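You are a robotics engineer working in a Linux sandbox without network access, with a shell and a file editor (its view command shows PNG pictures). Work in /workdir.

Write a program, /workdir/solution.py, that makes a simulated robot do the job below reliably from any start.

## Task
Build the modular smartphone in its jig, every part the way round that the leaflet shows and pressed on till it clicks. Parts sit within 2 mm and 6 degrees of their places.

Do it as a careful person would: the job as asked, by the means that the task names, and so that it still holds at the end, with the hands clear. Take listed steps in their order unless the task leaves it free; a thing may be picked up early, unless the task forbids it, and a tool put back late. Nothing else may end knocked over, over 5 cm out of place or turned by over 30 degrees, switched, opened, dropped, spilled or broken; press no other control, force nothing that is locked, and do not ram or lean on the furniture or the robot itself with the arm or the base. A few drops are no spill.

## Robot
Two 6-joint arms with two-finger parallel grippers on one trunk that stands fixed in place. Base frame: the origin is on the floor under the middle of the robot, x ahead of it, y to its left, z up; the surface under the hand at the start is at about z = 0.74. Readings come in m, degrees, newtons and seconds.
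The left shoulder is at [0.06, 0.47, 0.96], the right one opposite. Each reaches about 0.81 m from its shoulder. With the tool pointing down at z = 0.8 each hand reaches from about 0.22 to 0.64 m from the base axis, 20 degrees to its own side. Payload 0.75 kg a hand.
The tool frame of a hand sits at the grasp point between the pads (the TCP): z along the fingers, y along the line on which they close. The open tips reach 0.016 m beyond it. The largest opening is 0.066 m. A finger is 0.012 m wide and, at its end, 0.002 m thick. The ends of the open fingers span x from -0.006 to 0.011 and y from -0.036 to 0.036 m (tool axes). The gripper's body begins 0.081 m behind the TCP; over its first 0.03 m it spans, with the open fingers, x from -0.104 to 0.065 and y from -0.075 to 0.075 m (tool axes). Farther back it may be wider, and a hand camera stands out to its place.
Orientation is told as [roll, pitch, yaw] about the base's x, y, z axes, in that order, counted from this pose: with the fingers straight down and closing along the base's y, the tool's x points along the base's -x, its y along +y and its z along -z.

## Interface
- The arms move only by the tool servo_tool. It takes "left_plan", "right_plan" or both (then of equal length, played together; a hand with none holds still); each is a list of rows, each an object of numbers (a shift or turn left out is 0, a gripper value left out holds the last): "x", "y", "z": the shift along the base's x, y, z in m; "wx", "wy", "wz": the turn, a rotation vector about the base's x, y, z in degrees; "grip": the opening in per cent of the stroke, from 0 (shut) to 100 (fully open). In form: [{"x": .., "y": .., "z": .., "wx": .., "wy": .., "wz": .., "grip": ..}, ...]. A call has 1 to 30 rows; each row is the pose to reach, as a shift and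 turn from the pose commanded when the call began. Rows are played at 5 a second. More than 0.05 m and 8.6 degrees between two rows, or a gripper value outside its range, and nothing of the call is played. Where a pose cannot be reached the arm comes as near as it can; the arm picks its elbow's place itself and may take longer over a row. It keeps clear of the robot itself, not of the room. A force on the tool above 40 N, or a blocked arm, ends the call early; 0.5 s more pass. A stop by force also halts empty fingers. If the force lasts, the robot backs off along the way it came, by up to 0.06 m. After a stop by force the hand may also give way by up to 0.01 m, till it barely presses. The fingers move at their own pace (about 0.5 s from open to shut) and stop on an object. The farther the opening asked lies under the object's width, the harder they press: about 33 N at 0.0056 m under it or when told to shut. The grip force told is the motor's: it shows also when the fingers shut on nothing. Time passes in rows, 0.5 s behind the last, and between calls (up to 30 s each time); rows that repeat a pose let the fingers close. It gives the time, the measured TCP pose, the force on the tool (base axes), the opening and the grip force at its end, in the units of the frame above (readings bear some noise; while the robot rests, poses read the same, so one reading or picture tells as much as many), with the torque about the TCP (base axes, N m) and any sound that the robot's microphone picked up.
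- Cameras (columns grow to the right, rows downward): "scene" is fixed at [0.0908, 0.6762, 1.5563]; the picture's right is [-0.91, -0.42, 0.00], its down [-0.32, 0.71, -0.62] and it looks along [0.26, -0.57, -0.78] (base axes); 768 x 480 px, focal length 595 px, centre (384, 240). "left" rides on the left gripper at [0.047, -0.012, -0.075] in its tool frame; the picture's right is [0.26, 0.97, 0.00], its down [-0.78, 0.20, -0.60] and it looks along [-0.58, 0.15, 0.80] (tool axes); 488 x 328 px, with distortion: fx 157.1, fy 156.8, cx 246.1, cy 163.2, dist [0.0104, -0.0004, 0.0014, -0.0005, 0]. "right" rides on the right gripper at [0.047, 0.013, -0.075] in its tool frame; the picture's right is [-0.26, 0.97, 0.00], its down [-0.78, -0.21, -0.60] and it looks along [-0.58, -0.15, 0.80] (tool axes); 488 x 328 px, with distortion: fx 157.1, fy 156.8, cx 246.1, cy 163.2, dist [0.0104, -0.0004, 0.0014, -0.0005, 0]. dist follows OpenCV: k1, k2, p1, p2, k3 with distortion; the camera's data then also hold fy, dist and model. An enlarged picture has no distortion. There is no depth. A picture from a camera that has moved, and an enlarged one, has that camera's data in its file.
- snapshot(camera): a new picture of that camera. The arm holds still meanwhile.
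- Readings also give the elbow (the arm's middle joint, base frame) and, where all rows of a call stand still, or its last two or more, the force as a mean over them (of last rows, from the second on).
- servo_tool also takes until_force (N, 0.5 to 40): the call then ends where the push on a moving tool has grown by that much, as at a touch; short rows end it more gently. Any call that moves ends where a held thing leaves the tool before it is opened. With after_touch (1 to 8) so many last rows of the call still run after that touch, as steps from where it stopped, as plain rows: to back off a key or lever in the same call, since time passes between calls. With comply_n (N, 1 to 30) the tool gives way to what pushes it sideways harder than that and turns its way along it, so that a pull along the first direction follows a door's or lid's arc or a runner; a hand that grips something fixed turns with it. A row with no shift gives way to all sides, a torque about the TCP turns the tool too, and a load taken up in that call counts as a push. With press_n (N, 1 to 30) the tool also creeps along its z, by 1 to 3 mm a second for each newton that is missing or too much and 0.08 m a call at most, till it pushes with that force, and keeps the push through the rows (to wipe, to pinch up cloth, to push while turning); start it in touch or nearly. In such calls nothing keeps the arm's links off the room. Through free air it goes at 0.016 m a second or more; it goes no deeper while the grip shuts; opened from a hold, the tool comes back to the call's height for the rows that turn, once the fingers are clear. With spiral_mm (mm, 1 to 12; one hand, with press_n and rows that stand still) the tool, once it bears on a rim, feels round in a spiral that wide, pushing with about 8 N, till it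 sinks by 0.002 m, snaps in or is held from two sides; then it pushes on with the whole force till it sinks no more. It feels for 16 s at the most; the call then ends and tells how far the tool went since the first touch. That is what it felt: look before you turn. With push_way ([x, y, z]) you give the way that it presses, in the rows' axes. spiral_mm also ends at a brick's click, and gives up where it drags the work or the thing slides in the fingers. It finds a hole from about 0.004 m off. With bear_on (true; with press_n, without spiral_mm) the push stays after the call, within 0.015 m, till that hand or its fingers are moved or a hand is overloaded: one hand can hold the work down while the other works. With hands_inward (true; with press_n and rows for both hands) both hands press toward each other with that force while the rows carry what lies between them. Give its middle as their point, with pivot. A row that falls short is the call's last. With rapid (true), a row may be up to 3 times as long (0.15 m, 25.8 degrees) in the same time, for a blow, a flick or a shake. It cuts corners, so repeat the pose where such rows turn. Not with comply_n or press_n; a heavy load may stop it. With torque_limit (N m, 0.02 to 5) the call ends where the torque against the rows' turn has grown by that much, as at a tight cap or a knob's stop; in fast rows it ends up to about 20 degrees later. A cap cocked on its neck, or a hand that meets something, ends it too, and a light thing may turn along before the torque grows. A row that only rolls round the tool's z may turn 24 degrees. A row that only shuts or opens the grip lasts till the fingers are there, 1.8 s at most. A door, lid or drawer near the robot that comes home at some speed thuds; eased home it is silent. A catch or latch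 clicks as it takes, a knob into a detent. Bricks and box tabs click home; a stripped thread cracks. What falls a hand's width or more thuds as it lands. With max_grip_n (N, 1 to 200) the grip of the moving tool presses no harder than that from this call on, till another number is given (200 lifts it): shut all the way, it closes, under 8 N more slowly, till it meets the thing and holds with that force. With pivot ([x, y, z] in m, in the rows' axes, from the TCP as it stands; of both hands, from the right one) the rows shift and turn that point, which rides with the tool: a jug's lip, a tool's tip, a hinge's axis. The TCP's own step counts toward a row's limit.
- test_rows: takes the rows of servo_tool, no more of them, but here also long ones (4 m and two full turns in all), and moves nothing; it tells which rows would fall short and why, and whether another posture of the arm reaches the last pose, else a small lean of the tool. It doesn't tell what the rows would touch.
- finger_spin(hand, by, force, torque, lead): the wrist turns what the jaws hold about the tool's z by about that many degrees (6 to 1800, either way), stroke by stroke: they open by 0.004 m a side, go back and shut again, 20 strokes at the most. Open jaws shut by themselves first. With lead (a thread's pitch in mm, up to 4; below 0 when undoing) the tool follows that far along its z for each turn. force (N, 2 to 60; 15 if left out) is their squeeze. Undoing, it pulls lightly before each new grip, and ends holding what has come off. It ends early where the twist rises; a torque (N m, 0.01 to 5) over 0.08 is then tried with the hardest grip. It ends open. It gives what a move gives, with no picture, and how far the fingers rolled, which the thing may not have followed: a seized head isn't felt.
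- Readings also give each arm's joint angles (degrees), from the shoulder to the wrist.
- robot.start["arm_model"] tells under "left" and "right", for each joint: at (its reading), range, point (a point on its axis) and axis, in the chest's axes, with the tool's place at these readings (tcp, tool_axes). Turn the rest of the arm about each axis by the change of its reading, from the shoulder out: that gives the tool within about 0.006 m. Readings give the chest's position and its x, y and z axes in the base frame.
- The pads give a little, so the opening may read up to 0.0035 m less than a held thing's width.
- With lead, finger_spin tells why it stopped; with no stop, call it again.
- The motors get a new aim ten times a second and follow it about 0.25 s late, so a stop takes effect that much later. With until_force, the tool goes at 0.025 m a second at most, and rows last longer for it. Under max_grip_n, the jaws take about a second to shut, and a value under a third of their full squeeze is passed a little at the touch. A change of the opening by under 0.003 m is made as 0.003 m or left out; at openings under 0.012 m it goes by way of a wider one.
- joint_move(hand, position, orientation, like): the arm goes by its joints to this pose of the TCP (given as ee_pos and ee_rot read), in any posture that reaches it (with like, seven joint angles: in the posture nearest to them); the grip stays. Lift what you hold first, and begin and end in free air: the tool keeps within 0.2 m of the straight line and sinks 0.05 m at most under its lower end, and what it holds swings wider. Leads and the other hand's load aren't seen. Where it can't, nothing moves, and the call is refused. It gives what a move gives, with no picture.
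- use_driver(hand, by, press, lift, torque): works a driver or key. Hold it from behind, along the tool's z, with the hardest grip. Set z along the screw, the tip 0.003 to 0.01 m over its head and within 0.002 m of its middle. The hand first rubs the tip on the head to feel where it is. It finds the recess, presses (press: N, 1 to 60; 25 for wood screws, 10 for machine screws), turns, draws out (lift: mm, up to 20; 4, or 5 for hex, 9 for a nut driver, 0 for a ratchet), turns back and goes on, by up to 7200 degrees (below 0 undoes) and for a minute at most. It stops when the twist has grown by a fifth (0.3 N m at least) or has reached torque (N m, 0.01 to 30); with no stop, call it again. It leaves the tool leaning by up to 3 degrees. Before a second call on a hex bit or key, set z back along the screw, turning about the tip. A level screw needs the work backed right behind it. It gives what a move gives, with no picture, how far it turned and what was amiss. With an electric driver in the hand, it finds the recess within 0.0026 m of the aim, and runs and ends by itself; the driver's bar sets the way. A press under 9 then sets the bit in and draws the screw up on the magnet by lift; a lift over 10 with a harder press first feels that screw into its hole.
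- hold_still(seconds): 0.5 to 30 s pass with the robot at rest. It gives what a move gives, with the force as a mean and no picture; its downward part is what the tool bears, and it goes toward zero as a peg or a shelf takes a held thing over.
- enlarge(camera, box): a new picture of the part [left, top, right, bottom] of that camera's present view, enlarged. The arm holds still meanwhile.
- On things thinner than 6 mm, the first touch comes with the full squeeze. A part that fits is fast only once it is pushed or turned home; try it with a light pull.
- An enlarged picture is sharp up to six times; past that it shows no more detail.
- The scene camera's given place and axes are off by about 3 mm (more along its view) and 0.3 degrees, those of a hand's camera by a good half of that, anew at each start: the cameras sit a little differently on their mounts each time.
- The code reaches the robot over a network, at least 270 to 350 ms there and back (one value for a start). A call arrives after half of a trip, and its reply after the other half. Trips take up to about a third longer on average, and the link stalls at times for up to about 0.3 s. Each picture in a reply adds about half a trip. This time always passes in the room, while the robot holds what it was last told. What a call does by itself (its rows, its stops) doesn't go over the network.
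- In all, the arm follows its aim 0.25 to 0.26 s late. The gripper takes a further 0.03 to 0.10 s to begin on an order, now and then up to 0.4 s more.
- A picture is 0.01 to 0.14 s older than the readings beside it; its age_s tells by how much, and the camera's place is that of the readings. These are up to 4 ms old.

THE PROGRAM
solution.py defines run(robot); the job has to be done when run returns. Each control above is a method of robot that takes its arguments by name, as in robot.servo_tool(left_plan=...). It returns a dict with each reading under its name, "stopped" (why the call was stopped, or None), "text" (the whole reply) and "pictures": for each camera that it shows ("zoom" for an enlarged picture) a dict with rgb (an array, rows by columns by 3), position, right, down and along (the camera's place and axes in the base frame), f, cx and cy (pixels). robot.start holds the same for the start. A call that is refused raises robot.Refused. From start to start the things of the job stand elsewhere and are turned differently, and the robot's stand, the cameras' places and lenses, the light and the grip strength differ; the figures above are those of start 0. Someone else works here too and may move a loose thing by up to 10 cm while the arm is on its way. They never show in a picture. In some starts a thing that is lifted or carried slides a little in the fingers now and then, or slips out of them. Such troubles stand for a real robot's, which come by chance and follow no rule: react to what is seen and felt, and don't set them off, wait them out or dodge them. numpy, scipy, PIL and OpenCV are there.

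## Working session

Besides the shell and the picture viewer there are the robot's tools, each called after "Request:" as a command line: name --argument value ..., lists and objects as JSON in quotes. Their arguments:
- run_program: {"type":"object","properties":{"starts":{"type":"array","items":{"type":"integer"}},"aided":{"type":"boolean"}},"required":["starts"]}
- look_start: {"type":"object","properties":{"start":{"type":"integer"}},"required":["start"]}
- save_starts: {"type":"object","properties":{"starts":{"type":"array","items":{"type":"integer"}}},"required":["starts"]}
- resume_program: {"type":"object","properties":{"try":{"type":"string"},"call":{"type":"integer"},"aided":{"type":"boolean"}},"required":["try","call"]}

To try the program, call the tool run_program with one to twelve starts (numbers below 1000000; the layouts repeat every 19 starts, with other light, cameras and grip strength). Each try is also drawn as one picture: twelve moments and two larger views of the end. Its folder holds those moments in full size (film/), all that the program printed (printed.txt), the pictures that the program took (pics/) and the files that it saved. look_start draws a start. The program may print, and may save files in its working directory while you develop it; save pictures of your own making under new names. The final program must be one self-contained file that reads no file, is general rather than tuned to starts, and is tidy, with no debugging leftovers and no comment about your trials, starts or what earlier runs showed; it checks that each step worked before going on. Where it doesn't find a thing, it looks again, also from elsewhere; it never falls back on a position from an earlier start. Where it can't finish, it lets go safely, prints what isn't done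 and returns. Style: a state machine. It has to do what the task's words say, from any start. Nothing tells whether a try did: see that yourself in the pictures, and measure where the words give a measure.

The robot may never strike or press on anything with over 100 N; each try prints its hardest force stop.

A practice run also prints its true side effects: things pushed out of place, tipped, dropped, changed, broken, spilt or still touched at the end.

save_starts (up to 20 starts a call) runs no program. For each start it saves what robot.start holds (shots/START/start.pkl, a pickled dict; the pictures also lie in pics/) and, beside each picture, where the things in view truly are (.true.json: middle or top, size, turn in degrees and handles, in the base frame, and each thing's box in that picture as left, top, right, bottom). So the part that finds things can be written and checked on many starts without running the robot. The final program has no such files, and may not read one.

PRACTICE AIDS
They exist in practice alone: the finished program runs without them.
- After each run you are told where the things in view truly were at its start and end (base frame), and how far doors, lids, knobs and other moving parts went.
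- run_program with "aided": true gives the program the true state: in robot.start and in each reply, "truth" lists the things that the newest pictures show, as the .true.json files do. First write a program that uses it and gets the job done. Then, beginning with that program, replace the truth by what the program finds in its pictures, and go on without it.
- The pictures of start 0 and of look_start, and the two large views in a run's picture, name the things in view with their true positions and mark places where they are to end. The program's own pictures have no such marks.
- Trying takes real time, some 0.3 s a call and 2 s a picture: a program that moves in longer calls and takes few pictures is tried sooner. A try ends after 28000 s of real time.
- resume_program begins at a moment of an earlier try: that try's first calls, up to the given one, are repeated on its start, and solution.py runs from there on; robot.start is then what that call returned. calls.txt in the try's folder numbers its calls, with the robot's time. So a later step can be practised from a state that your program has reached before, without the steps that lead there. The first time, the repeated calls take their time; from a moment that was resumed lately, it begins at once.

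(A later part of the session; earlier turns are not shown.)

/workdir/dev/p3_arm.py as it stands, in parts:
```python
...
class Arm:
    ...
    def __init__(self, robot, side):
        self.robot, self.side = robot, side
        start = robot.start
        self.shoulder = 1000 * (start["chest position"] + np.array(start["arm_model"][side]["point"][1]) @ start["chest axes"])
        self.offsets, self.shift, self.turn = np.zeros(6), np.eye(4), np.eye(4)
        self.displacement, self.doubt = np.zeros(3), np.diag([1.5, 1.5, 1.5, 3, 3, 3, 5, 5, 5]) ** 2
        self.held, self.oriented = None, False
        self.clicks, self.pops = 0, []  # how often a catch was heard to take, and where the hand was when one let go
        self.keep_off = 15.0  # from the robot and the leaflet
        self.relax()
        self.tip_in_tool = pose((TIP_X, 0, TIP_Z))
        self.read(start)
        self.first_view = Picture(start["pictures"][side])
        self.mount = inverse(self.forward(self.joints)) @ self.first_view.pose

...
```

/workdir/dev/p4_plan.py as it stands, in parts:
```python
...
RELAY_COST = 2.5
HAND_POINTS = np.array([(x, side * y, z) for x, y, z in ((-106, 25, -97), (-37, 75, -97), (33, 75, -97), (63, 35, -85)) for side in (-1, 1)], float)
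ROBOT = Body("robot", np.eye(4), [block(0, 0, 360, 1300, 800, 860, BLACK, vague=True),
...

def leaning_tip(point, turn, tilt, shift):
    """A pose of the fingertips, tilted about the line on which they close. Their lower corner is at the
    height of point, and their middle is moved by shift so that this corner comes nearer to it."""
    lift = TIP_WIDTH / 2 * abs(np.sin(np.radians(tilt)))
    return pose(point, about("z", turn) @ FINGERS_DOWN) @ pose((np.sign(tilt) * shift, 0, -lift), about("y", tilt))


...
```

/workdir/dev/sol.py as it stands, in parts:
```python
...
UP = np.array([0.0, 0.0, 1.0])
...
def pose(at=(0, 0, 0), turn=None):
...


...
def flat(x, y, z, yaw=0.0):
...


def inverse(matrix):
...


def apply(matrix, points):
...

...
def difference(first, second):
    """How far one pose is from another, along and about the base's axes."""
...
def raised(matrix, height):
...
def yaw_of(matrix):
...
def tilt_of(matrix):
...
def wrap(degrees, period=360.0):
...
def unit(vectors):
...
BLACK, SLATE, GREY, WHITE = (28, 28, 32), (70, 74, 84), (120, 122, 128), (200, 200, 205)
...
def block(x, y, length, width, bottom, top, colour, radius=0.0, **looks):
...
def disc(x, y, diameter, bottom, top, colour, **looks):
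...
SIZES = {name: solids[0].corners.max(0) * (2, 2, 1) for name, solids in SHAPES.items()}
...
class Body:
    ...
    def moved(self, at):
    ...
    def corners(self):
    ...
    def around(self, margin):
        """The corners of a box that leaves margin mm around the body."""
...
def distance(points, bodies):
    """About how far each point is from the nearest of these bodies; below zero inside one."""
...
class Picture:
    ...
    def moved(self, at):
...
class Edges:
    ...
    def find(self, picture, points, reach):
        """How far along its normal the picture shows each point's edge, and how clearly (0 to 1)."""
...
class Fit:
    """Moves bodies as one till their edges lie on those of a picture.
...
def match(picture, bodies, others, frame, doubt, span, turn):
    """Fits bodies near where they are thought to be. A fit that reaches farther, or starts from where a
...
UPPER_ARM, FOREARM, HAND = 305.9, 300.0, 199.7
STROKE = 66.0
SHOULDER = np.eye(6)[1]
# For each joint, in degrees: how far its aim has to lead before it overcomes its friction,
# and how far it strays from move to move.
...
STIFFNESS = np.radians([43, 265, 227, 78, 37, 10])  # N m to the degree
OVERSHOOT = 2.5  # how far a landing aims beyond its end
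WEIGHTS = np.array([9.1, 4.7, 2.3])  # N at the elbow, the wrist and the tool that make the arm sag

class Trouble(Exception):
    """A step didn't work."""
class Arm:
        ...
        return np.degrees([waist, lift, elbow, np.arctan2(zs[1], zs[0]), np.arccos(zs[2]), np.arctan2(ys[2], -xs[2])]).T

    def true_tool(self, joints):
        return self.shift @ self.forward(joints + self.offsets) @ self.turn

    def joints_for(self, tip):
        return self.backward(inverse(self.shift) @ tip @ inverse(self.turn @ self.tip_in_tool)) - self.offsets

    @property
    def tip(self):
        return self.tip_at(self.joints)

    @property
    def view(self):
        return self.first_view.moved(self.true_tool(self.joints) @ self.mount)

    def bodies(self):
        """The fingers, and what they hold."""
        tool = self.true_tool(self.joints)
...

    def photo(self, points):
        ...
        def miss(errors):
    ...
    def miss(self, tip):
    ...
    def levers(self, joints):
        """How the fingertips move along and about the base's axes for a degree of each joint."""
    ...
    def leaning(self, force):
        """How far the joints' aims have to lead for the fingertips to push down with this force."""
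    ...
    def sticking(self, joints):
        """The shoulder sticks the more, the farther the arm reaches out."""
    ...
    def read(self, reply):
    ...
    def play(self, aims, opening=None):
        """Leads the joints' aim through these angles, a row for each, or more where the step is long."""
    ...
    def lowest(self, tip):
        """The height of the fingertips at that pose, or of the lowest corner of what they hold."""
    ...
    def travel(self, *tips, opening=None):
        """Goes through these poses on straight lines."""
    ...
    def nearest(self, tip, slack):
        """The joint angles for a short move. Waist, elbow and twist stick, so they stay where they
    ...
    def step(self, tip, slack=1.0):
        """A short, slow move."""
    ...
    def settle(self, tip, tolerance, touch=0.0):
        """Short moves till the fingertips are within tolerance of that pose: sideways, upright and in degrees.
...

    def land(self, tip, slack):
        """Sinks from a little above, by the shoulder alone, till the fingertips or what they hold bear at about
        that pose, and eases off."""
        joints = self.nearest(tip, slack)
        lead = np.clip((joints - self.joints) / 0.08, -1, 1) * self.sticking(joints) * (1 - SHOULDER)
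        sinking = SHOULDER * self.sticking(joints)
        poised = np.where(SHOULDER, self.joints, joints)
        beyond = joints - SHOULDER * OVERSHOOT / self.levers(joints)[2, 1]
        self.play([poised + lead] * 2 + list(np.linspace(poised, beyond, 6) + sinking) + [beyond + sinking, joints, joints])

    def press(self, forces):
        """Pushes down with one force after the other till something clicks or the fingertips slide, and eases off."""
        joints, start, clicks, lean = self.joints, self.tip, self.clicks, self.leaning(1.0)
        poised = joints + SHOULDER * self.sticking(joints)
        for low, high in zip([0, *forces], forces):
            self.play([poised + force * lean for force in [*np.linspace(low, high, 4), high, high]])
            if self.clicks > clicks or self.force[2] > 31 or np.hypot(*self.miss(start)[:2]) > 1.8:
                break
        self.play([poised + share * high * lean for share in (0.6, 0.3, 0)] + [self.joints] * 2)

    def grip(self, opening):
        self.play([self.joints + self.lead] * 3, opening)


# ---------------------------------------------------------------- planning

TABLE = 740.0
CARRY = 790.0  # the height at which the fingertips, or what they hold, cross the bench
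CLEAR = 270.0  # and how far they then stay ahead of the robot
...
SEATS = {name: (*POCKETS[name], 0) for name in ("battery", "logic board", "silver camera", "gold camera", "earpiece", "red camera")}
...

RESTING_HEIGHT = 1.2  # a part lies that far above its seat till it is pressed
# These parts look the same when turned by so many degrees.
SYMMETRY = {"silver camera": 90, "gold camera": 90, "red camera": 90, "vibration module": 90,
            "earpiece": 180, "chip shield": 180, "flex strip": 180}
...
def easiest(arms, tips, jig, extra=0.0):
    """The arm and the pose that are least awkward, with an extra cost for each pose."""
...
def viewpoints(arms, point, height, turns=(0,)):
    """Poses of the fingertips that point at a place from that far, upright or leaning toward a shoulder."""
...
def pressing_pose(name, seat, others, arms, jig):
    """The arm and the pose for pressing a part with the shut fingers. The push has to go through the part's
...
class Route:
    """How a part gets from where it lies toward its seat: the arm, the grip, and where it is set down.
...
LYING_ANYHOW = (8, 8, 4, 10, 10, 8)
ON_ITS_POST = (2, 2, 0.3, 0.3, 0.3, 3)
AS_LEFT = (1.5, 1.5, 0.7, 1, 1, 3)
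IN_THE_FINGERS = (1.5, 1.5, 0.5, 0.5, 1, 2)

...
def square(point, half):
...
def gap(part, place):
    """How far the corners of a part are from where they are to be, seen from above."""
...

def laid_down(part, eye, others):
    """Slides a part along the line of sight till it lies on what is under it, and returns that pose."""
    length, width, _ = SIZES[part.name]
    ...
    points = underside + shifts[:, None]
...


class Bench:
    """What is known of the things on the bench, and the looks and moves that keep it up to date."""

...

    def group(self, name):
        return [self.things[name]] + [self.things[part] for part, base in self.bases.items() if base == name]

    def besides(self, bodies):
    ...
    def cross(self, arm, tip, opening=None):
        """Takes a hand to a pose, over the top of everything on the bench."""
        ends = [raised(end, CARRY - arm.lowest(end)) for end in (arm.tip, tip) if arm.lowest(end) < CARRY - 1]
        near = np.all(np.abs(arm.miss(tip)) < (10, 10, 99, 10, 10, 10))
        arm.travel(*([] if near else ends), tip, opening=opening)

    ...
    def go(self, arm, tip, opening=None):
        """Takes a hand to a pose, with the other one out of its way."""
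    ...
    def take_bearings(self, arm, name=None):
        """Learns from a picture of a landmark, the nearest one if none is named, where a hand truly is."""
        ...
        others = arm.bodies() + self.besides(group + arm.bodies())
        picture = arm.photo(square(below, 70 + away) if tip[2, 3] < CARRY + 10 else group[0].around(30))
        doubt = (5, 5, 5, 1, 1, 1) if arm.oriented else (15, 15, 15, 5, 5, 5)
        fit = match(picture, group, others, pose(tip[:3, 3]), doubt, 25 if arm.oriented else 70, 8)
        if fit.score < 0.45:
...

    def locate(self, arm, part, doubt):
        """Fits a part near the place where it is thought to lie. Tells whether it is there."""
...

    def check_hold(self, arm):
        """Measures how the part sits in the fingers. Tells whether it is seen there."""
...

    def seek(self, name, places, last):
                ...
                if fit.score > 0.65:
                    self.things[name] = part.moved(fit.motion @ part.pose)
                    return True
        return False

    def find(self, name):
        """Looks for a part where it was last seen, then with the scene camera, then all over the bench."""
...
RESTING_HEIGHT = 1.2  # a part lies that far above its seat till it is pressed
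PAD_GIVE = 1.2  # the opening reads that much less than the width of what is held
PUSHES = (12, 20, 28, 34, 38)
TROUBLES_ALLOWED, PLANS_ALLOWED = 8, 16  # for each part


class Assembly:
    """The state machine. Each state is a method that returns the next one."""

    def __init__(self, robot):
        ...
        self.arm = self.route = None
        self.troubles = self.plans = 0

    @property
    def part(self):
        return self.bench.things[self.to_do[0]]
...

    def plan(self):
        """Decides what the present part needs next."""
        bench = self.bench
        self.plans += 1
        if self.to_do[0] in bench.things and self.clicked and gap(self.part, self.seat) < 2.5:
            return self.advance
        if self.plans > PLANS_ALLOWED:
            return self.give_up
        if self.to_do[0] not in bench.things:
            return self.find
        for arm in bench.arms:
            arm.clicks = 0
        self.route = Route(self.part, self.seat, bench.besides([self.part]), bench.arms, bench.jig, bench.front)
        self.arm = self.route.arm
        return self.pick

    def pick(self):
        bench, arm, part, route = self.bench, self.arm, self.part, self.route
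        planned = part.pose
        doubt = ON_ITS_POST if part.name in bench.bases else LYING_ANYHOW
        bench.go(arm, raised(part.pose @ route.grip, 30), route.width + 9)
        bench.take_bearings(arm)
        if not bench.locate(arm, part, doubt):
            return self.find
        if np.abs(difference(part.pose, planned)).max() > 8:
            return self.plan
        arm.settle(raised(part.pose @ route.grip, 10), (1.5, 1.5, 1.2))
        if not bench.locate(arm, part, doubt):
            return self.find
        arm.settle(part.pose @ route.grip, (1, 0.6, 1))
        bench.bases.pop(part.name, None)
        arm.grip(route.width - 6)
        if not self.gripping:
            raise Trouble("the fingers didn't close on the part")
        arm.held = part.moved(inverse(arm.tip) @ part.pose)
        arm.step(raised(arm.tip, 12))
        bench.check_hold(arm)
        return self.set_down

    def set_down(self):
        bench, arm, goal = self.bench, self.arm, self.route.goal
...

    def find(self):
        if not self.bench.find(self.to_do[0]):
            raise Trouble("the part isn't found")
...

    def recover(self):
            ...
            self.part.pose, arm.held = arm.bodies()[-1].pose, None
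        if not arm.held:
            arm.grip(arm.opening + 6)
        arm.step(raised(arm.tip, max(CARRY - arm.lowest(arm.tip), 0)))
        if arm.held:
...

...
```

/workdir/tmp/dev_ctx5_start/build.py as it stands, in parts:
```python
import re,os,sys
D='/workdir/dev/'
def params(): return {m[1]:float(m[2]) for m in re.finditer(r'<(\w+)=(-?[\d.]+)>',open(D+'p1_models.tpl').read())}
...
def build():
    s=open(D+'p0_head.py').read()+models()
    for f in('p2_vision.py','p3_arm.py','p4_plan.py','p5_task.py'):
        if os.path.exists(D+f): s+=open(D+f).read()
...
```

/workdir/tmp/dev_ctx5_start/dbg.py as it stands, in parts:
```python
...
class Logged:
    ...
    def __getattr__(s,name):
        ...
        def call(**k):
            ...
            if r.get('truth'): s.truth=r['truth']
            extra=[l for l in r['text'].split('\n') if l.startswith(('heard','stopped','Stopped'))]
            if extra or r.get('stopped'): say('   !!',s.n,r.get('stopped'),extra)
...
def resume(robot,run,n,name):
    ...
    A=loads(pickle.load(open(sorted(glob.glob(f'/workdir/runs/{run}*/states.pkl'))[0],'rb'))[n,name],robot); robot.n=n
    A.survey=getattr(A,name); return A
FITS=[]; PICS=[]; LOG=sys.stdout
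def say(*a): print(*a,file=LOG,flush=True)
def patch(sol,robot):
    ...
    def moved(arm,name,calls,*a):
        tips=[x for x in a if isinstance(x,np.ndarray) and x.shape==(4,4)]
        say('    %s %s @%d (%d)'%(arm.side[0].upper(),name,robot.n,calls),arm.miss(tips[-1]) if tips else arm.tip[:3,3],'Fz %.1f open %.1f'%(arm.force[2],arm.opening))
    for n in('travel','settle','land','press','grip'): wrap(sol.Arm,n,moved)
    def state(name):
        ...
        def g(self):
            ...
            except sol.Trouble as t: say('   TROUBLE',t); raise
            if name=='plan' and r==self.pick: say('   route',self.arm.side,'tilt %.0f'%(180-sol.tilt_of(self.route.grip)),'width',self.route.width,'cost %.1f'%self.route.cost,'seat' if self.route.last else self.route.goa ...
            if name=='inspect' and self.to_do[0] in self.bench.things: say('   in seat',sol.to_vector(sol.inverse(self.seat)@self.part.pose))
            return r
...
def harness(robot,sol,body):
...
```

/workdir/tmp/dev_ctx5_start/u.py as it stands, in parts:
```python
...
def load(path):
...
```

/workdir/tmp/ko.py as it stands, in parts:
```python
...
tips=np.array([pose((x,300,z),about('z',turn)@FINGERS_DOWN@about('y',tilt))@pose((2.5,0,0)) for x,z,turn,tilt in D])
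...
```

```bash
cd /workdir && cat > tmp/ko2.py <<'E'
exec(open('tmp/ko.py').read().split('def room')[0])
def room(p,full=False):
    X,Z=p[:2]; P=p[2:].reshape(-1,3); P=np.vstack([P,P*(1,-1,1)])
    base=np.sign(P)*(0,1,0)*np.minimum(abs(P),35)*(abs(P[:,1:2])>40)
    P=np.vstack([base+(P-base)*s for s in ((1,.9,.8,.7,.6,.5,.4) if full else (1,))])
    h=P@tips[:,:3,:3].transpose(0,2,1)+tips[:,None,:3,3]
    return np.maximum(h[...,0]-X,h[...,2]-Z).min(1)
P0=np.array([(-106, 20, -97), (-30, 70, -97), (25, 70, -97), (60, 25, -90),(-15,50,-50),(15,50,-50),(-20,58,-75),(20,58,-75),(40,20,-78)],float)
p0=np.r_[178,842,P0.ravel()]
print(room(p0).round())
from scipy.optimize import minimize
s=minimize(lambda p:np.sum(np.where(room(p)>0,2,1)*room(p)**2)+.05*np.sum((p-p0)**2),p0,method='Powell'); print(s.x[:2],s.x[2:].reshape(-1,3).round()); print(room(s.x).round())
E
python tmp/ko2.py
```

```text
[  7.   1.   2.   4.   2.   4.  -3.   3.   4.  -4.  -2.   3.   1.  -2. -14.  -2.   3.  -3.   3.   4.   4.   2.   4.   7.   1.   2.   6.   5.  -5.   4.  -0.   4.   5.   2.   3.   2.  -1.   3.   2.
  -2.   2.  -1.   3.   5.  -2.   3.   4.  -0.   4.   6.   5.  -5.]
[181.09 842.27] [[-104.   20. -102.]
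 [ -26.   71.  -95.]
 [  12.   71.  -95.]
 [  56.   10.  -92.]
 [ -18.   51.  -51.]
 [  13.   54.  -51.]
 [ -20.   58.  -65.]
 [  19.   58.  -75.]
 [  39.   20.  -76.]]
[ 1. -2. -0.  0. -2.  0. -1.  1. -0.  3. -1. -0.  1. -0. -7. -1. -0. -1.  1. -0.  0. -2.  0.  1. -2. -0.  1. -0. -0. -3. -1. -0.  2. -1.  1.  0. -1.  1.  0. -1.  0. -1.  1.  2. -1.  1. -3. -1. -0.
  1. -0. -0.]
```

```bash
cd /workdir && python - <<'E'
def sub(f,a,b,n=1):
    s=open(f).read(); assert s.count(a)>=1,(f,a); assert n==0 or s.count(a)==n,(f,a,s.count(a)); open(f,'w').write(s.replace(a,b))
f='dev/p4_plan.py'
s=open(f).read(); i=s.index('HAND_POINTS = '); j=s.index('\n\ndef leaning_tip')
s=s[:i]+'''# The outermost points of a hand, from the middle between its fingertips.
HAND_POINTS = np.array([(x, side * y, z) for side in (-1, 1) for x, y, z in (
    (-104, 20, -100), (-28, 72, -95), (20, 72, -95), (58, 15, -92), (39, 20, -76),
    (-20, 58, -68), (19, 58, -75), (-18, 52, -50), (15, 54, -50))], float)
ROBOT = Body("robot", np.eye(4), [block(0, 0, 362, 1300, 800, 842, BLACK, vague=True),
                                  *[disc(60, y, 160, 842, 1000, BLACK, vague=True) for y in (-470, 470)]])
'''+s[j:]
open(f,'w').write(s)
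sub('dev/p3_arm.py','self.keep_off = 15.0','self.keep_off = 20.0')
E
python dev/build.py; python tmp/pl.py 2 15 17 18 5 13; python - <<'E'
import sys; sys.path.insert(0,'/workdir/dev')
from v import *
LL=pickle.load(open('/workdir/tmp/layouts.pkl','rb'))
for s in (2,15,18): print(s,[(n,p[:2,3].round(),round(yaw_of(p))) for n,p in LL[s].items() if n in('socket board','flex strip','back shell')])
E
```

```text
   battery  logic bo silver c gold cam earpiece red came chip shi vibratio headphon socket b card rea speaker  flex str back she lens bez
 2 L0x  L0y  L0x  L0x  L0x  L0y  L0y  L0x  L0x  L16x!8 L0y  L8y  L12x(319,7,4)L0y L4x  L0x  3s
15 R8x(413,-51,12)L12x L0y  L4x  L0x  L0y  L16y L0x  L0x  R16y L0y  L0y  R16y L12y L4x  L4x  1s
17 R12x(217,-60,0)L12x L0y  R0x(350,-50,0)L4x L0x  L0y  R0y(278,-90,4)L8y L0y  L0y  R16y L0y  L0y  R12y R0y(339,0,0)L0y L4x  L0x  5s
18 R16y(395,50,12)L0x!8 L0y  L0x  L0x  L0y  L0y  L0x  L0x  L4y  L0y  L0y  L12y L0y  L12x L8x  1s
 5 R0x(283,-98,0)L8x L0y  L0x  L0x  L0y  L0y  L0y  L0y  L0y  L0y  L0y  L4y  L8y  L8x  L0x  2s
13 R16x L0y  R0y(326,-41,0)L0x L0x  L0y  R0x(338,-1,0)L0y L0y  L8y  R4y  L12y L8y  R4y  R12y L0x  L0x  3s
2 [('socket board', array([229., 484.]), -115), ('flex strip', array([220., -10.]), -83), ('back shell', array([237., 221.]), 112)]
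15 [('socket board', array([247., 295.]), -88), ('flex strip', array([ 276., -116.]), -83), ('back shell', array([235., 110.]), -110)]
18 [('socket board', array([246., 406.]), -89), ('flex strip', array([255.,  -7.]), -85), ('back shell', array([224., 236.]), 76)]
```

```bash
cd /workdir && python - <<'E'
def sub(f,a,b,n=1):
    s=open(f).read(); assert s.count(a)>=1,(f,a); assert n==0 or s.count(a)==n,(f,a,s.count(a)); open(f,'w').write(s.replace(a,b))
def between(f,a,b,new):
    s=open(f).read(); i=s.index(a); j=s.index(b,i); open(f,'w').write(s[:i]+new+s[j:])
f='dev/p3_arm.py'
sub(f,'''    def press(self, forces):''','''    def landings(self, target, slack, tries):
        """Lands at the pose that target() gives, and as long as the caller asks for more, lifts and lands
        again, aiming off by what the landings missed so far."""
        missed = np.zeros(3)
        for attempt in range(tries):
            aim = pose(-missed / (attempt + 2)) @ target()
            self.land(aim, slack)
            missed[:2] += np.clip(self.miss(aim)[:2], -2, 2)
            yield attempt
            self.step(raised(target(), max(self.miss(target())[2], 0) + 4))

    def bears_at(self, height):
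        """A picture tells least well how far off the held part is. Corrects that by the height at which it is
        known to bear, and tells whether it was about there."""
        part = self.bodies()[-1].pose
        ray, below = part[:3, 3] - self.view.pose[:3, 3], height - part[2, 3]
        self.held.pose = inverse(self.tip) @ pose(0.6 * np.clip(below, -2.5, 2.5) * ray / ray[2]) @ part
        return abs(below) < 2

    def press(self, forces):''')
f='dev/p5_task.py'
sub(f,'AS_LEFT = (1.5, 1.5, 0.7, 1, 1, 3)\n','LYING_LEVEL = (4, 4, 0.8, 0.7, 0.7, 6)\n')
between(f,'def laid_down(','class Bench','''def laid_down(part, eye, others, span=50):
    """Slides a part along the line of sight, by up to span mm, till it lies on what is under it. Returns that pose."""
    length, width, _ = SIZES[part.name]
    underside = apply(part.pose, [(x * length, y * width, 0) for x in np.linspace(-0.45, 0.45, 7) for y in np.linspace(-0.45, 0.45, 7)])
    shifts = np.arange(-span, span, 0.25)[:, None] * unit(part.pose[:3, 3] - eye)
    points = underside + shifts[:, None]
    touches = np.minimum(distance(points, others), points[..., 2] - TABLE).min(1) < 0
    return pose(shifts[np.argmax(touches)] * touches.any()) @ part.pose


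def turned_like(name, at, last):
    """Of the poses in which a part looks the same, the one that is turned most like the last."""
    turn = yaw_of(inverse(at) @ last)
    return at @ flat(0, 0, 0, turn - wrap(turn, SYMMETRY.get(name, 360)))


''')
sub(f,'''    def group(self, name):''','''    def seat(self, name):
        return self.jig @ pose(SEATS[name])

    def group(self, name):''')
sub(f,'''        ends = [raised(end, CARRY - arm.lowest(end)) for end in (arm.tip, tip) if arm.lowest(end) < CARRY - 1]
''','''        shifts = [np.maximum((CLEAR - end[0, 3], 0, CARRY - arm.lowest(end)), 0) for end in (arm.tip, tip)]
        ends = [pose(shift) @ end for shift, end in zip(shifts, (arm.tip, tip)) if shift.max() > 1]
''')
sub(f,'''        picture = arm.photo(square(below, 70 + away) if tip[2, 3] < CARRY + 10 else group[0].around(30))
        doubt = (5, 5, 5, 1, 1, 1) if arm.oriented else (15, 15, 15, 5, 5, 5)
''','''        hidden = [np.abs(body.corners() - below)[:, :2].max() for body in others if body.name in SEATS and distance(tip[:3, 3], [body]) < 30]
        picture = arm.photo(square(below, max([40 + away, *hidden]) + 30) if tip[2, 3] < CARRY + 25 else group[0].around(30))
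        doubt = (3, 3, 1.5, 0.5, 0.5, 0.6) if arm.oriented else (15, 15, 15, 5, 5, 5)
''')
between(f,'    def locate(','    def check_hold','''    def locate(self, arm, part):
        """Fits a part near the place where it is thought to lie. A loose one is taken to lie level on what is
        under it, unless it clearly leans. Tells whether it is there."""
        picture, others, seat = arm.photo(part.around(6)), self.besides([part]), self.seat(part.name)
        level, loose = part.moved(flat(*part.pose[:3, 3], yaw_of(part.pose))), part.name not in self.bases
        if gap(level, seat) < 2.5:
            level.pose[2, 3] = seat[2, 3] + RESTING_HEIGHT
        elif loose:
            level.pose = laid_down(level, picture.pose[:3, 3], others, 6)
        fit = match(picture, [level], arm.bodies() + others, level.pose, LYING_LEVEL if loose else ON_ITS_POST, 8, 12)
        score, found = fit.score, fit.motion @ level.pose
        if loose and score < 0.85:
            fit = match(picture, [part], arm.bodies() + others, part.pose, LYING_ANYHOW, 8, 12)
            if fit.score > score + 0.08:
                score, found = fit.score, fit.motion @ part.pose
        if score > 0.5:
            part.pose = found
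        return score > 0.5

''')
sub(f,'''                    self.things[name] = part.moved(fit.motion @ part.pose)
''','''                    self.things[name] = part.moved(turned_like(name, fit.motion @ part.pose, self.jig if last is None else last))
''')
between(f,'RESTING_HEIGHT = 1.2','class Assembly','''PAD_GIVE = 1.2  # the opening reads that much less than the width of what is held
PUSHES = (12, 20, 28, 33, 37)
TROUBLES_ALLOWED, PLANS_ALLOWED, PRESSES_ALLOWED = 8, 30, 5  # for each part


''')
sub(f,'self.troubles = self.plans = 0\n\n    @property\n    def part','self.troubles = self.plans = self.presses = 0\n\n    @property\n    def part')
between(f,'''    @property
    def seat(self):''','''    @property
    def gripping''','''    @property
    def clicked(self):
        """Whether one more catch has taken than has let go."""
        return sum(arm.clicks - len(arm.pops) for arm in self.bench.arms) > 0

''')
between(f,'    def plan(self):','    def find(self):\n        if not self.bench.find','''    def plan(self):
        """Decides what the present part needs next."""
        bench, name = self.bench, self.to_do[0]
        self.plans += 1
        if self.clicked:
            return self.advance
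        if self.plans > PLANS_ALLOWED:
            return self.give_up
        if name not in bench.things:
            return self.find
        if gap(self.part, bench.seat(name)) < 1.5 and self.presses < PRESSES_ALLOWED:
            return self.press
        self.route = Route(self.part, bench.seat(name), bench.besides([self.part]), bench.arms, bench.jig, bench.front)
        self.arm = self.route.arm
        return self.pick

    def pick(self):
        bench, arm, part, route = self.bench, self.arm, self.part, self.route
        planned = part.pose
        bench.go(arm, raised(part.pose @ route.grip, 30), route.width + route.spare)
        bench.take_bearings(arm)
        if not bench.locate(arm, part):
            return self.find
        if np.abs(difference(part.pose, planned)).max() > 8:
            return self.plan
        arm.settle(raised(part.pose @ route.grip, 10), (1.5, 1.5, 1.2))
        if not bench.locate(arm, part):
            return self.find
        arm.settle(part.pose @ route.grip, (1.2, 0.6, 1.2), touch=2.0)
        bench.bases.pop(part.name, None)
        arm.grip(route.width - 6)
        if not self.gripping:
            raise Trouble("the fingers didn't close on the part")
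        arm.held, self.presses = part.moved(inverse(arm.tip) @ part.pose), 0
        arm.step(raised(arm.tip, max(CARRY - 20 - part.pose[2, 3], 12)))
        bench.check_hold(arm)
        return self.set_down

    def set_down(self):
        bench, arm, last = self.bench, self.arm, self.route.last
        goal = raised(self.route.goal, RESTING_HEIGHT * last)

        def above(height=0.0):
            return raised(goal @ inverse(arm.held.pose), height)

        def measure():
            bench.take_bearings(arm)
            if not bench.check_hold(arm) and last:
                raise Trouble("the part isn't seen in the fingers")

        def within(tolerance):
            return gap(arm.bodies()[-1], goal) < tolerance + 2 * (not last)

        bench.go(arm, above(23))
        measure()
        arm.settle(above(7), (1.5, 1.5, 0.8))
        measure()
        for attempt in arm.landings(above, 0.7, 14):
            if self.clicked:
                return self.release
            down = within(2.0) and arm.bears_at(goal[2, 3])
            if down and within(0.8) or attempt % 4 == 3:
                measure()
                if down and within(0.8):
                    return self.release
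        raise Trouble("the part doesn't come down in its place")

    def release(self):
        arm = self.arm
        self.part.pose = arm.bodies()[-1].pose
        arm.held = None
        arm.grip(self.route.width + 4)
        arm.step(raised(arm.tip, 12))
        return self.plan if self.clicked else self.inspect

    def inspect(self):
        bench, arm = self.bench, self.arm
        arm.travel(raised(arm.tip, 8), opening=max(arm.opening, 35))
        bench.take_bearings(arm)
        return self.plan if bench.locate(arm, self.part) else self.find

    def press(self):
        """Presses the present part, at first gently. If a catch was heard to let go, the parts near that place get their turn."""
        bench, seated = self.bench, self.bench.group("jig")[1:]
        pops = [place for arm in bench.arms for place in arm.pops]
        suspects = [self.part] + sorted(seated, key=lambda body: min([distance(place, [body]) for place in pops], default=0))[:3 * bool(pops)]
        part = suspects[self.presses % len(suspects)]
        self.presses += 1
        arm, tip = pressing_pose(part.name, bench.seat(part.name), [body for body in seated if body is not part], bench.arms, bench.jig)
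        self.arm = arm
        bench.go(arm, raised(tip, 16), 0)
        bench.take_bearings(arm)
        arm.settle(raised(tip, 6), (1.5, 1.5, 1.5))
        for _ in arm.landings(lambda: tip, 1.5, 10):
            if self.clicked:
                break
            if np.hypot(*arm.miss(tip)[:2]) < 1.1:
                arm.press(PUSHES[:3 + self.presses // 2])
                break
        arm.step(raised(arm.tip, 12))
        return self.plan if self.clicked else self.inspect

    def advance(self):
        bench, name = self.bench, self.to_do.pop(0)
        bench.things[name], bench.bases[name] = Body(name, bench.seat(name)), "jig"
        print(f"{name}: clicked into its seat")
        self.troubles = self.plans = self.presses = 0
        for arm in bench.arms:
            arm.clicks, arm.pops = 0, []
        return self.plan if self.to_do else self.finish

''')
sub(f,'''        if not arm.held:
            arm.grip(arm.opening + 6)
''','''        if arm.squeezing and not arm.held:
            arm.grip(arm.opening + 5)
''')
f='dev/dbg.py'
sub(f,"sol.inverse(self.seat)@","sol.inverse(self.bench.seat(self.to_do[0]))@")
sub(f,"    A.survey=getattr(A,name); return A","""    for o,d in [(A,dict(presses=0))]+[(a,dict(pops=[],keep_off=20.,squeezing=False)) for a in A.bench.arms]:
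        for k,v in d.items(): o.__dict__.setdefault(k,v)
    A.survey=getattr(A,name); return A""")
sub(f,"'width',self.route.width,","'width',self.route.width,'+',self.route.spare,")
sub(f,"if l.startswith(('heard','stopped','Stopped'))]","if l.startswith(('heard','stopped','Stopped')) or 'out of reach' in l]")
E
python dev/build.py && cat > solution.py <<'E'
import sys; sys.path.insert(0,'/workdir/dev')
import dbg, sol
from sol import *
def run(robot): dbg.harness(robot,sol,body)
def body(robot):
    A=dbg.resume(robot,'025_start8',290,'press'); bench=A.bench; name='gold camera'; seat=bench.seat(name)
    arm,tip=pressing_pose(name,seat,bench.group('jig')[1:],bench.arms,bench.jig)
    tilt=180-tilt_of(tip); way=np.r_[unit(tip[:2,2]),0]; dbg.say('tilt',tilt,'way',way,(inverse(seat)@tip)[:3,3])
    bench.go(arm,raised(tip,16),0); bench.take_bearings(arm)
    for d in (-2,2,-1,1,0,-1.5,1.5,0.5,-.5):
        t=pose(d*way)@tip
        arm.settle(raised(t,6),(1.5,1.5,1.5))
        for _ in arm.landings(lambda:t,1.5,10):
            if np.hypot(*arm.miss(t)[:2])<1.0: break
        j=arm.joints; lean=arm.leaning(1.0); poised=j+SHOULDER*arm.sticking(j)
        arm.play([poised+f*lean for f in (1,3,5,6,6,6)])
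        part=A.part.moved(raised(seat,1)); pic=arm.photo(part.around(6))
        fit=Fit(pic,[part],arm.bodies()+bench.besides([part]),part.pose,(1,1,.3,8,8,2),(10,6,3,2))
        tr=[x for x in robot.truth if x['name']==name][0]
        m=arm.miss(tip)
        dbg.say('EXP off %.2f side %.2f z %.2f'%(m[:3]@way,m[:3]@np.cross(UP,way),m[2]),'F',arm.force,'true tilt',tr['tilt'],tr['foot_top_z'],'normal along way %.1f side %.1f'%(np.degrees((fit.motion@part.pose)[:3,2]@way),np.degrees((fit.motion@part.pose)[:3,2]@np.cross(UP,way))),fit.score,arm.clicks)
        arm.play([poised+3*lean,poised,j,j]); arm.step(raised(arm.tip,6))
        if arm.clicks: return
    A.press()
E
```

```text
(no output)
```

Request:
resume_program --try "025_start8" --call 290 --aided true

```text
start 8: the program ran to its end; ended at 777 s after 80 calls; force stops 0; side effects: none; picture: runs/027_start8/film.png
truly, at the start (base frame, m): slim black battery middle [0.577, -0.361, 0.743], turned 75.0 degrees; green logic board middle [0.583, 0.229, 0.754], turned -86.0 degrees; blue socket board middle [0.449, 0.214, 0.755], turned -86.0 degrees; large silver camera middle [0.465, -0.112, 0.755], turned -93.0 degrees; gold camera middle [0.514, 0.284, 0.755], turned -86.0 degrees; grey earpiece middle [0.513, 0.224, 0.754], turned -86.0 degrees; black speaker box middle [0.539, -0.231, 0.755], turned -93.0 degrees; white card reader middle [0.509, 0.344, 0.754], turned -86.0 degrees; purple headphone module middle [0.464, -0.232, 0.755], turned -93.0 degrees; copper vibration module middle [0.584, 0.289, 0.754], turned -86.0 degrees; chip shield middle [0.579, 0.349, 0.754], turned -86.0 degrees; amber flex strip middle [0.399, -0.169, 0.755], turned -93.0 degrees; orange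 back shell middle [0.376, 0.034, 0.751], turned -111.0 degrees; black lens bezel middle [0.441, 0.313, 0.754], turned -86.0 degrees; module board middle [0.477, -0.173, 0.746], turned -93.0 degrees; smartphone frame middle [0.523, 0.04, 0.757], turned -90.0 degrees
truly, at the end (base frame, m): slim black battery middle [0.523, 0.04, 0.761], turned -90.0 degrees; green logic board middle [0.513, 0.085, 0.76], turned -90.0 degrees; blue socket board middle [0.449, 0.214, 0.755], turned -86.0 degrees; gold camera middle [0.545, 0.081, 0.763], turned -90.0 degrees; small red camera middle [0.462, -0.172, 0.755], turned -93.0 degrees; grey earpiece middle [0.513, 0.224, 0.754], turned -86.0 degrees; black speaker box middle [0.539, -0.231, 0.755], turned -93.0 degrees; white card reader middle [0.509, 0.344, 0.754], turned -86.0 degrees; purple headphone module middle [0.464, -0.232, 0.755], turned -93.0 degrees; copper vibration module middle [0.584, 0.289, 0.754], turned -86.0 degrees; chip shield middle [0.579, 0.349, 0.754], turned -86.0 degrees; amber flex strip middle [0.399, -0.169, 0.755], turned -93.0 degrees; orange back shell middle [0.376, 0.034, 0.751], turned -111.0 degrees; black lens bezel middle [0.441, 0.313, 0.754], turned -86.0 degrees; smartphone frame middle [0.523, 0.04, 0.757], turned -90.0 degrees; module board middle [0.514, 0.284, 0.746], turned -86.0 degrees
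```

```bash
cd /workdir && grep -E "EXP|^tilt|!!|press|land" runs/027_start8/log.txt | cut -c1-190; python tmp/cl.py 027_start8 360 372 l gold | cut -c1-200 | grep -v enlar
```

```text
tilt 11.999999999999972 way [ 0.49 -0.87  0.  ] [4.29 2.48 8.05]
    L land @297 (1) [ 1.41 -1.2   0.82 -0.19 -0.64  0.36] Fz -0.1 open 0.0
    L land @299 (1) [ 1.14 -0.91  2.02  0.06 -0.48  0.27] Fz -0.9 open 0.0
EXP off -3.45 side 0.58 z -0.19 F [-1.51  1.59  6.06] true tilt 9 [0.758, 0.767] normal along way 5.2 side -5.0 0.8104123742566717 0
    L land @306 (1) [ 0.17 -0.82  0.51  0.03  0.74  0.25] Fz 1.6 open 0.0
EXP off 2.82 side -0.38 z -0.29 F [-2.28  2.18  9.46] true tilt 5 [0.758, 0.766] normal along way -0.0 side -0.0 0.0 0
    L land @314 (1) [-0.11 -0.3   2.31  0.76  1.07  0.09] Fz 0.4 open 0.0
EXP off -1.15 side 0.20 z 0.01 F [-3.12  2.27  7.14] true tilt 2 [0.759, 0.766] normal along way 10.3 side -0.8 0.0 0
    L land @320 (1) [ 0.2  -1.37  0.81  0.3   1.25  0.1 ] Fz 0.5 open 0.0
    L land @322 (1) [ 0.27 -0.01  0.51  0.45  1.    0.16] Fz -0.2 open 0.0
EXP off 0.99 side 0.59 z 0.01 F [ 1.22 -0.93  7.59] true tilt 1 [0.759, 0.766] normal along way -0.0 side -0.0 0.0 0
    L land @329 (1) [-0.01 -0.22  2.91  0.7   1.38  0.13] Fz -0.1 open 0.0
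EXP off -0.46 side -0.00 z -0.09 F [ 4.31 -2.81  8.87] true tilt 4 [0.758, 0.766] normal along way -0.0 side -0.0 0.0 0
    L land @335 (1) [-0.34  0.09  4.01  0.83  1.35  0.15] Fz -0.1 open 0.0
EXP off -4.98 side -1.54 z -0.09 F [-4.35  3.01  4.96] true tilt 9 [0.758, 0.767] normal along way -2.7 side -6.7 0.7097969823188184 0
    L land @342 (1) [-0.06  0.52  0.71  0.47  1.36  0.2 ] Fz -0.9 open 0.0
EXP off 0.31 side -0.37 z 0.11 F [-4.29  2.86  6.79] true tilt 1 [0.759, 0.766] normal along way -0.0 side -0.0 0.0 0
    L land @350 (1) [-0.65 -0.19  1.81  0.63  1.68  0.17] Fz 0.1 open 0.0
EXP off 0.09 side -0.52 z 0.21 F [ 1.05 -0.12  6.28] true tilt 1 [0.759, 0.766] normal along way -0.0 side -0.0 0.0 0
    L land @357 (1) [ 0.6  -1.14  2.51  0.42  1.44  0.18] Fz 0.2 open 0.0
    L land @359 (1) [-0.12 -1.01  2.11  0.46  1.57  0.26] Fz -0.2 open 0.0
EXP off -0.89 side -0.90 z 0.21 F [-0.77  0.17  5.56] true tilt 1 [0.759, 0.766] normal along way -2.2 side 0.2 0.9545454545454546 0
== press ['gold camera'] @363 t=762
    L land @367 (1) [-0.17  0.53  2.4   0.01  0.03  0.03] Fz 0.2 open 0.0
    L press @369 (2) [548.93  80.2  767.05] Fz 0.6 open 0.0
360 servo rows  6 tip [545.7  75.6 768.4] tilt 12.3 F [-0.7  0.9  5.7] open 0.0 J [ 36.9  61.3  42.9   6.7  65.1 156.5]   | [545.  82. 762.] [759. 766.] y-90 t1
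362 servo rows  4 tip [546.2  75.3 769. ] tilt 12.5 F [ 3.4 -2.9 -1.7] open 0.0 J [ 36.9  61.3  42.8   6.7  65.  156.5]   | [546.  81. 763.] [759. 766.] y-90 t0
363 servo rows  7 tip [546.5  75.2 775.6] tilt 12.8 F [ 5.6 -4.4 -1.1] open 0.0 J [ 36.9  60.4  43.3   6.6  65.1 156.5]   | [546.  81. 763.] [759. 766.] y-90 t0
364 servo rows  5 tip [546.5  75.5 784.1] tilt 13.8 F [ 2.2 -1.  -0.4] open 0.0 J [ 37.   58.1  46.3   6.4  63.  156.3]   | [546.  81. 763.] [759. 766.] y-90 t0
366 servo rows  8 tip [546.9  75.2 773.1] tilt 13.8 F [ 6.3 -4.8 -1.8] open 0.0 J [ 37.   59.2  46.4   6.4  61.9 156.3]   | [546.  81. 763.] [759. 766.] y-90 t0
367 servo rows 11 tip [546.9  75.7 770.5] tilt 13.6 F [-5.   3.4  0.2] open 0.0 J [ 37.   59.5  46.2   6.3  61.9 156.3]   | [545.  82. 763.] [759. 766.] y-90 t0
368 servo rows  6 tip [545.9  77.3 767.8] tilt 13.1 F [ 6.  -4.8 11.5] open 0.0 J [ 37.   59.7  46.3   6.2  62.1 156.3]   | [545.  82. 762.] [758. 766.] y-90 t6
369 servo rows  5 tip [547.5  76.9 769.1] tilt 13.5 F [ 5.4 -2.8  0.6] open 0.0 J [ 37.   59.6  46.2   6.   61.8 156.3]   | [545.  81. 763.] [759. 766.] y-90 t0
370 servo rows  9 tip [547.9  76.9 783.8] tilt 13.7 F [ 1.9 -1.3 -0.2] open 0.0 J [ 37.   58.2  46.3   6.   63.  156.3]   | [545.  81. 763.] [759. 766.] y-90 t0
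```

```bash
cd /workdir && cat > tmp/ed.py <<'E'
def sub(f,a,b,n=1):
    f='/workdir/dev/'+f; s=open(f).read(); assert s.count(a)>=1,(f,a); assert n==0 or s.count(a)==n,(f,a,s.count(a)); open(f,'w').write(s.replace(a,b))
def between(f,a,b,new):
    f='/workdir/dev/'+f; s=open(f).read(); i=s.index(a); j=s.index(b,i); open(f,'w').write(s[:i]+new+s[j:])
A,P,T,V='p3_arm.py','p4_plan.py','p5_task.py','p2_vision.py'
E
python - <<'E'
import sys; sys.path.insert(0,'/workdir/tmp')
from ed import *
between(A,'    def land(','    def bears_at','''    def land(self, tip, slack):
        """Sinks from a little above, by the shoulder alone, till the fingertips or what they hold bear at
        about that pose. Tells whether they do."""
        joints = self.nearest(tip, slack)
        sticking, poised = self.sticking(joints), np.where(SHOULDER, self.joints, joints)
        aims = [poised + np.clip((joints - self.joints) / 0.08, -1, 1) * sticking * (1 - SHOULDER)] * 2 + [poised + SHOULDER * sticking]
        for beyond in (2, 4.5, 7):
            end = joints + SHOULDER * (sticking + self.leaning(2.5) - beyond / self.levers(joints)[2, 1])
            self.play(aims + list(np.linspace(aims[-1], end, 6)[1:]) + [end] * 2)
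            if self.force[2] > TOUCH or self.miss(tip)[2] < -2:
                break
            aims = [end]
        return self.force[2] > TOUCH

    def landings(self, target, slack, tries):
        """Lands at the pose that target() gives, and as long as the caller asks for more, lifts and lands
        again, aiming off by what the landings missed so far."""
        missed = np.zeros(3)
        for attempt in range(tries):
            aim = pose(-missed / (attempt + 2)) @ target()
            self.land(aim, slack)
            missed[:2] += np.clip(self.miss(aim)[:2], -2, 2)
            yield attempt
            self.step(raised(target(), max(self.miss(target())[2], 0) + 4))

''')
sub(A,'OVERSHOOT = 2.5  # how far a landing aims beyond its end\n','')
sub(A,'''STROKE = 66.0
''','''STROKE = 66.0
TOUCH = 2.0  # N that tell that a hand bears on something
''')
sub(A,'zip([0, *forces], forces)','zip([4, *forces], forces)')
sub(A,'''    def grip(self, opening):''','''    def ease_off(self):
        self.play([self.joints] * 2)

    def grip(self, opening):''')
sub(T,'''            if self.clicked:
                return self.release
            down = within(2.0) and arm.bears_at(goal[2, 3])
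            if down and within(0.8) or attempt % 4 == 3:
                measure()
''','''            down = within(2.0) and arm.bears_at(goal[2, 3])
            if self.clicked or down and within(0.8) or attempt % 4 == 3:
                arm.ease_off()
                if self.clicked:
                    return self.release
                measure()
''')
E
sed -i "s/'Fz %.1f open %.1f'%(arm.force\[2\],arm.opening))/'Fz %.1f open %.1f'%(arm.force[2],arm.opening),'r %.0f'%np.hypot(*(arm.tip[:3,3]-arm.shoulder)[:2]))/; s/for n in('travel','settle','land','press','grip')/for n in('travel','settle','land','press','grip','ease_off')/" dev/dbg.py
python dev/build.py && cat > solution.py <<'E'
import sys; sys.path.insert(0,'/workdir/dev')
import dbg, sol
from sol import *
def run(robot): dbg.harness(robot,sol,body)
def body(robot):
    A=dbg.resume(robot,'025_start8',290,'press'); bench=A.bench; name='gold camera'; seat=bench.seat(name)
    A.press()
    arm=A.arm
    for p in ((523,40,763.7),(400,120,740),(330,330,740),(250,450,740)):
        _,t=easiest([arm],viewpoints([arm],np.array(p,float),0,(0,)),bench.jig)
        for h in (12,0,12,0,12,0):
            bench.go(arm,raised(t,h+8),0)
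            arm.settle(raised(t,h+6),(1.5,1.5,1.5))
            dbg.say('EXP',p,h)
            for k in arm.landings(lambda:raised(t,h),1.5,2): pass
E
```

```text
(no output)
```

Request:
resume_program --try "025_start8" --call 290 --aided true

```text
start 8: the program ran to its end; ended at 1008 s after 165 calls; force stops 0; side effects: none; picture: runs/028_start8/film.png
truly, at the start (base frame, m): slim black battery middle [0.577, -0.361, 0.743], turned 75.0 degrees; green logic board middle [0.583, 0.229, 0.754], turned -86.0 degrees; blue socket board middle [0.449, 0.214, 0.755], turned -86.0 degrees; large silver camera middle [0.465, -0.112, 0.755], turned -93.0 degrees; gold camera middle [0.514, 0.284, 0.755], turned -86.0 degrees; grey earpiece middle [0.513, 0.224, 0.754], turned -86.0 degrees; black speaker box middle [0.539, -0.231, 0.755], turned -93.0 degrees; white card reader middle [0.509, 0.344, 0.754], turned -86.0 degrees; purple headphone module middle [0.464, -0.232, 0.755], turned -93.0 degrees; copper vibration module middle [0.584, 0.289, 0.754], turned -86.0 degrees; chip shield middle [0.579, 0.349, 0.754], turned -86.0 degrees; amber flex strip middle [0.399, -0.169, 0.755], turned -93.0 degrees; orange back shell middle [0.376, 0.034, 0.751], turned -111.0 degrees; black lens bezel middle [0.441, 0.313, 0.754], turned -86.0 degrees; module board middle [0.477, -0.173, 0.746], turned -93.0 degrees; smartphone frame middle [0.523, 0.04, 0.757], turned -90.0 degrees
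truly, at the end (base frame, m): slim black battery middle [0.523, 0.04, 0.761], turned -90.0 degrees; green logic board middle [0.513, 0.085, 0.76], turned -90.0 degrees; blue socket board middle [0.449, 0.214, 0.755], turned -86.0 degrees; large silver camera middle [0.545, 0.102, 0.762], turned -90.0 degrees; gold camera middle [0.545, 0.082, 0.761], turned -90.0 degrees; small red camera middle [0.462, -0.172, 0.755], turned -93.0 degrees; grey earpiece middle [0.513, 0.224, 0.754], turned -86.0 degrees; black speaker box middle [0.539, -0.231, 0.755], turned -93.0 degrees; white card reader middle [0.509, 0.344, 0.754], turned -86.0 degrees; purple headphone module middle [0.464, -0.232, 0.755], turned -93.0 degrees; copper vibration module middle [0.584, 0.289, 0.754], turned -86.0 degrees; chip shield middle [0.579, 0.349, 0.754], turned -86.0 degrees; amber flex strip middle [0.399, -0.169, 0.755], turned -93.0 degrees; orange back shell middle [0.376, 0.034, 0.751], turned -111.0 degrees; black lens bezel middle [0.441, 0.313, 0.754], turned -86.0 degrees; module board middle [0.514, 0.284, 0.746], turned -86.0 degrees
```

```bash
cd /workdir && grep -E "EXP|!!|press|land" runs/028_start8/log.txt | awk '/EXP/{printf "\n%s: ",$0; next} {gsub(/ +/," "); sub(/L land @[0-9]+/,""); sub(/open.*r/,"r"); printf "%s |",$0}' | sed -E 's/(\[ ?[^ ]+ [^ ]+ [^ ]+) [^]]*\]/\1]/g' | cut -c1-170
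```

```text
== press ['gold camera'] @290] Fz 4.7 r 625 | !! 298 None ['heard: snap'] |] Fz -0.2 r 623 |
EXP (523, 40, 763.7) 12:   (1) [-1.13 0.35 -3.7] Fz 1.1 r 631 |  (1) [-0.44 -0.16 -3.41] Fz 1.3 r 632 |
EXP (523, 40, 763.7) 0:   (1) [ 0.12 -0.37 1.08] Fz 5.8 r 632 |  (1) [ 0.39 -0.92 1.07] Fz 5.0 r 632 |
EXP (523, 40, 763.7) 12:   (1) [-2.68 1.64 -7.27] Fz 0.8 r 629 |  (1) [-1.6 1.53 -4.18] Fz 1.1 r 630 |
EXP (523, 40, 763.7) 0:   (1) [ 1.68 -1.09 1.26] Fz 5.8 r 634 |  (1) [ 1.55 -1.12 1.27] Fz 5.3 r 633 |
EXP (523, 40, 763.7) 12:   (1) [-2.24 1.35 -7.99] Fz 1.2 r 629 |  (1) [-1.42 0.54 -5.39] Fz 1.3 r 631 |
EXP (523, 40, 763.7) 0:   (1) [ 0.79 -1.42 1.07] Fz 5.1 r 633 |  (1) [ 1.16 -1.86 1.07] Fz 7.8 r 633 |
EXP (400, 120, 740) 12:   (1) [-2.4 1.69 -3.77] Fz 1.1 r 485 |  (1) [-1.45 1.43 -4.11] Fz 1.5 r 487 |
EXP (400, 120, 740) 0:   (1) [ 0.26 -0.88 -0.19] Fz 6.1 r 489 |  (1) [ 0.05 -0.6 -0.04] Fz 5.5 r 488 |
EXP (400, 120, 740) 12:   (1) [-1.2 0.09 -2.22] Fz 1.3 r 487 |  (1) [-1.26 0.75 -2.92] Fz 1.4 r 487 |
EXP (400, 120, 740) 0:   (1) [-0.7 -0.41 -0.28] Fz 6.6 r 488 |  (1) [-0.87 -0.34 -0.3] Fz 7.9 r 487 |
EXP (400, 120, 740) 12:   (2) [-1.48 1.81 -5.79] Fz 1.3 r 485 |  (1) [-1.99 1.52 -4.32] Fz 1.3 r 486 |
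EXP (400, 120, 740) 0:   (1) [-0.08 -0.63 -0.3] Fz 6.8 r 488 |  (1) [ 0.54 -1.37 -0.3] Fz 5.7 r 489 |
EXP (330, 330, 740) 12:   (1) [-3.5 2.5 -4.73] Fz 0.9 r 300 |  (1) [-1.41 0.58 -3.24] Fz 1.2 r 303 |
EXP (330, 330, 740) 0:   (1) [-0.9 0.9 -0.77] Fz 10.2 r 303 |  (1) [ 0.26 0.87 -0.92] Fz 10.1 r 304 |
EXP (330, 330, 740) 12:   (1) [-1.7 0.41 -2.85] Fz 1.3 r 302 |  (1) [-2.26 0.98 -3.55] Fz 1.3 r 302 |
EXP (330, 330, 740) 0:   (1) [ 0.2 0.33 -0.78] Fz 7.2 r 304 |  (1) [-0.15 0.29 -0.99] Fz 6.6 r 304 |
EXP (330, 330, 740) 12:   (1) [-1.24 1.09 -3.85] Fz 1.5 r 302 |  (1) [-2.33 0.79 -3.13] Fz 1.5 r 302 |
EXP (330, 330, 740) 0:   (1) [-0.02 0.29 -0.96] Fz 6.4 r 304 |  (1) [-0.77 1.06 -0.93] Fz 7.2 r 303 |
EXP (250, 450, 740) 12:   (1) [-2.06 -0.1 -2.99] Fz 1.4 r 189 |  (1) [-2.47 1.17 -2.47] Fz 1.5 r 189 |
EXP (250, 450, 740) 0:   (1) [-2.03 0.32 -2.68] Fz 1.7 r 189 |  (1) [-2.2 0.27 -3.41] Fz 1.3 r 189 |
EXP (250, 450, 740) 12:   (1) [-2.77 0.72 -2.04] Fz 1.4 r 188 |  (1) [-2.63 -0.04 -2.78] Fz 1.6 r 189 |
EXP (250, 450, 740) 0:   (1) [-2.29 -0.72 -2.57] Fz 1.6 r 189 |  (1) [-2.99 0.98 -3.57] Fz 1.4 r 188 |
EXP (250, 450, 740) 12:   (1) [-3.11 1.19 -2.53] Fz 1.7 r 188 |  (1) [-1.76 0.37 -2.41] Fz 1.6 r 190 |
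EXP (250, 450, 740) 0:   (2) [-5.17 0.58 -4.94] Fz 1.5 r 186 |  (1) [-2.01 -0.21 -2.54] Fz 2.0 r 190 |
```

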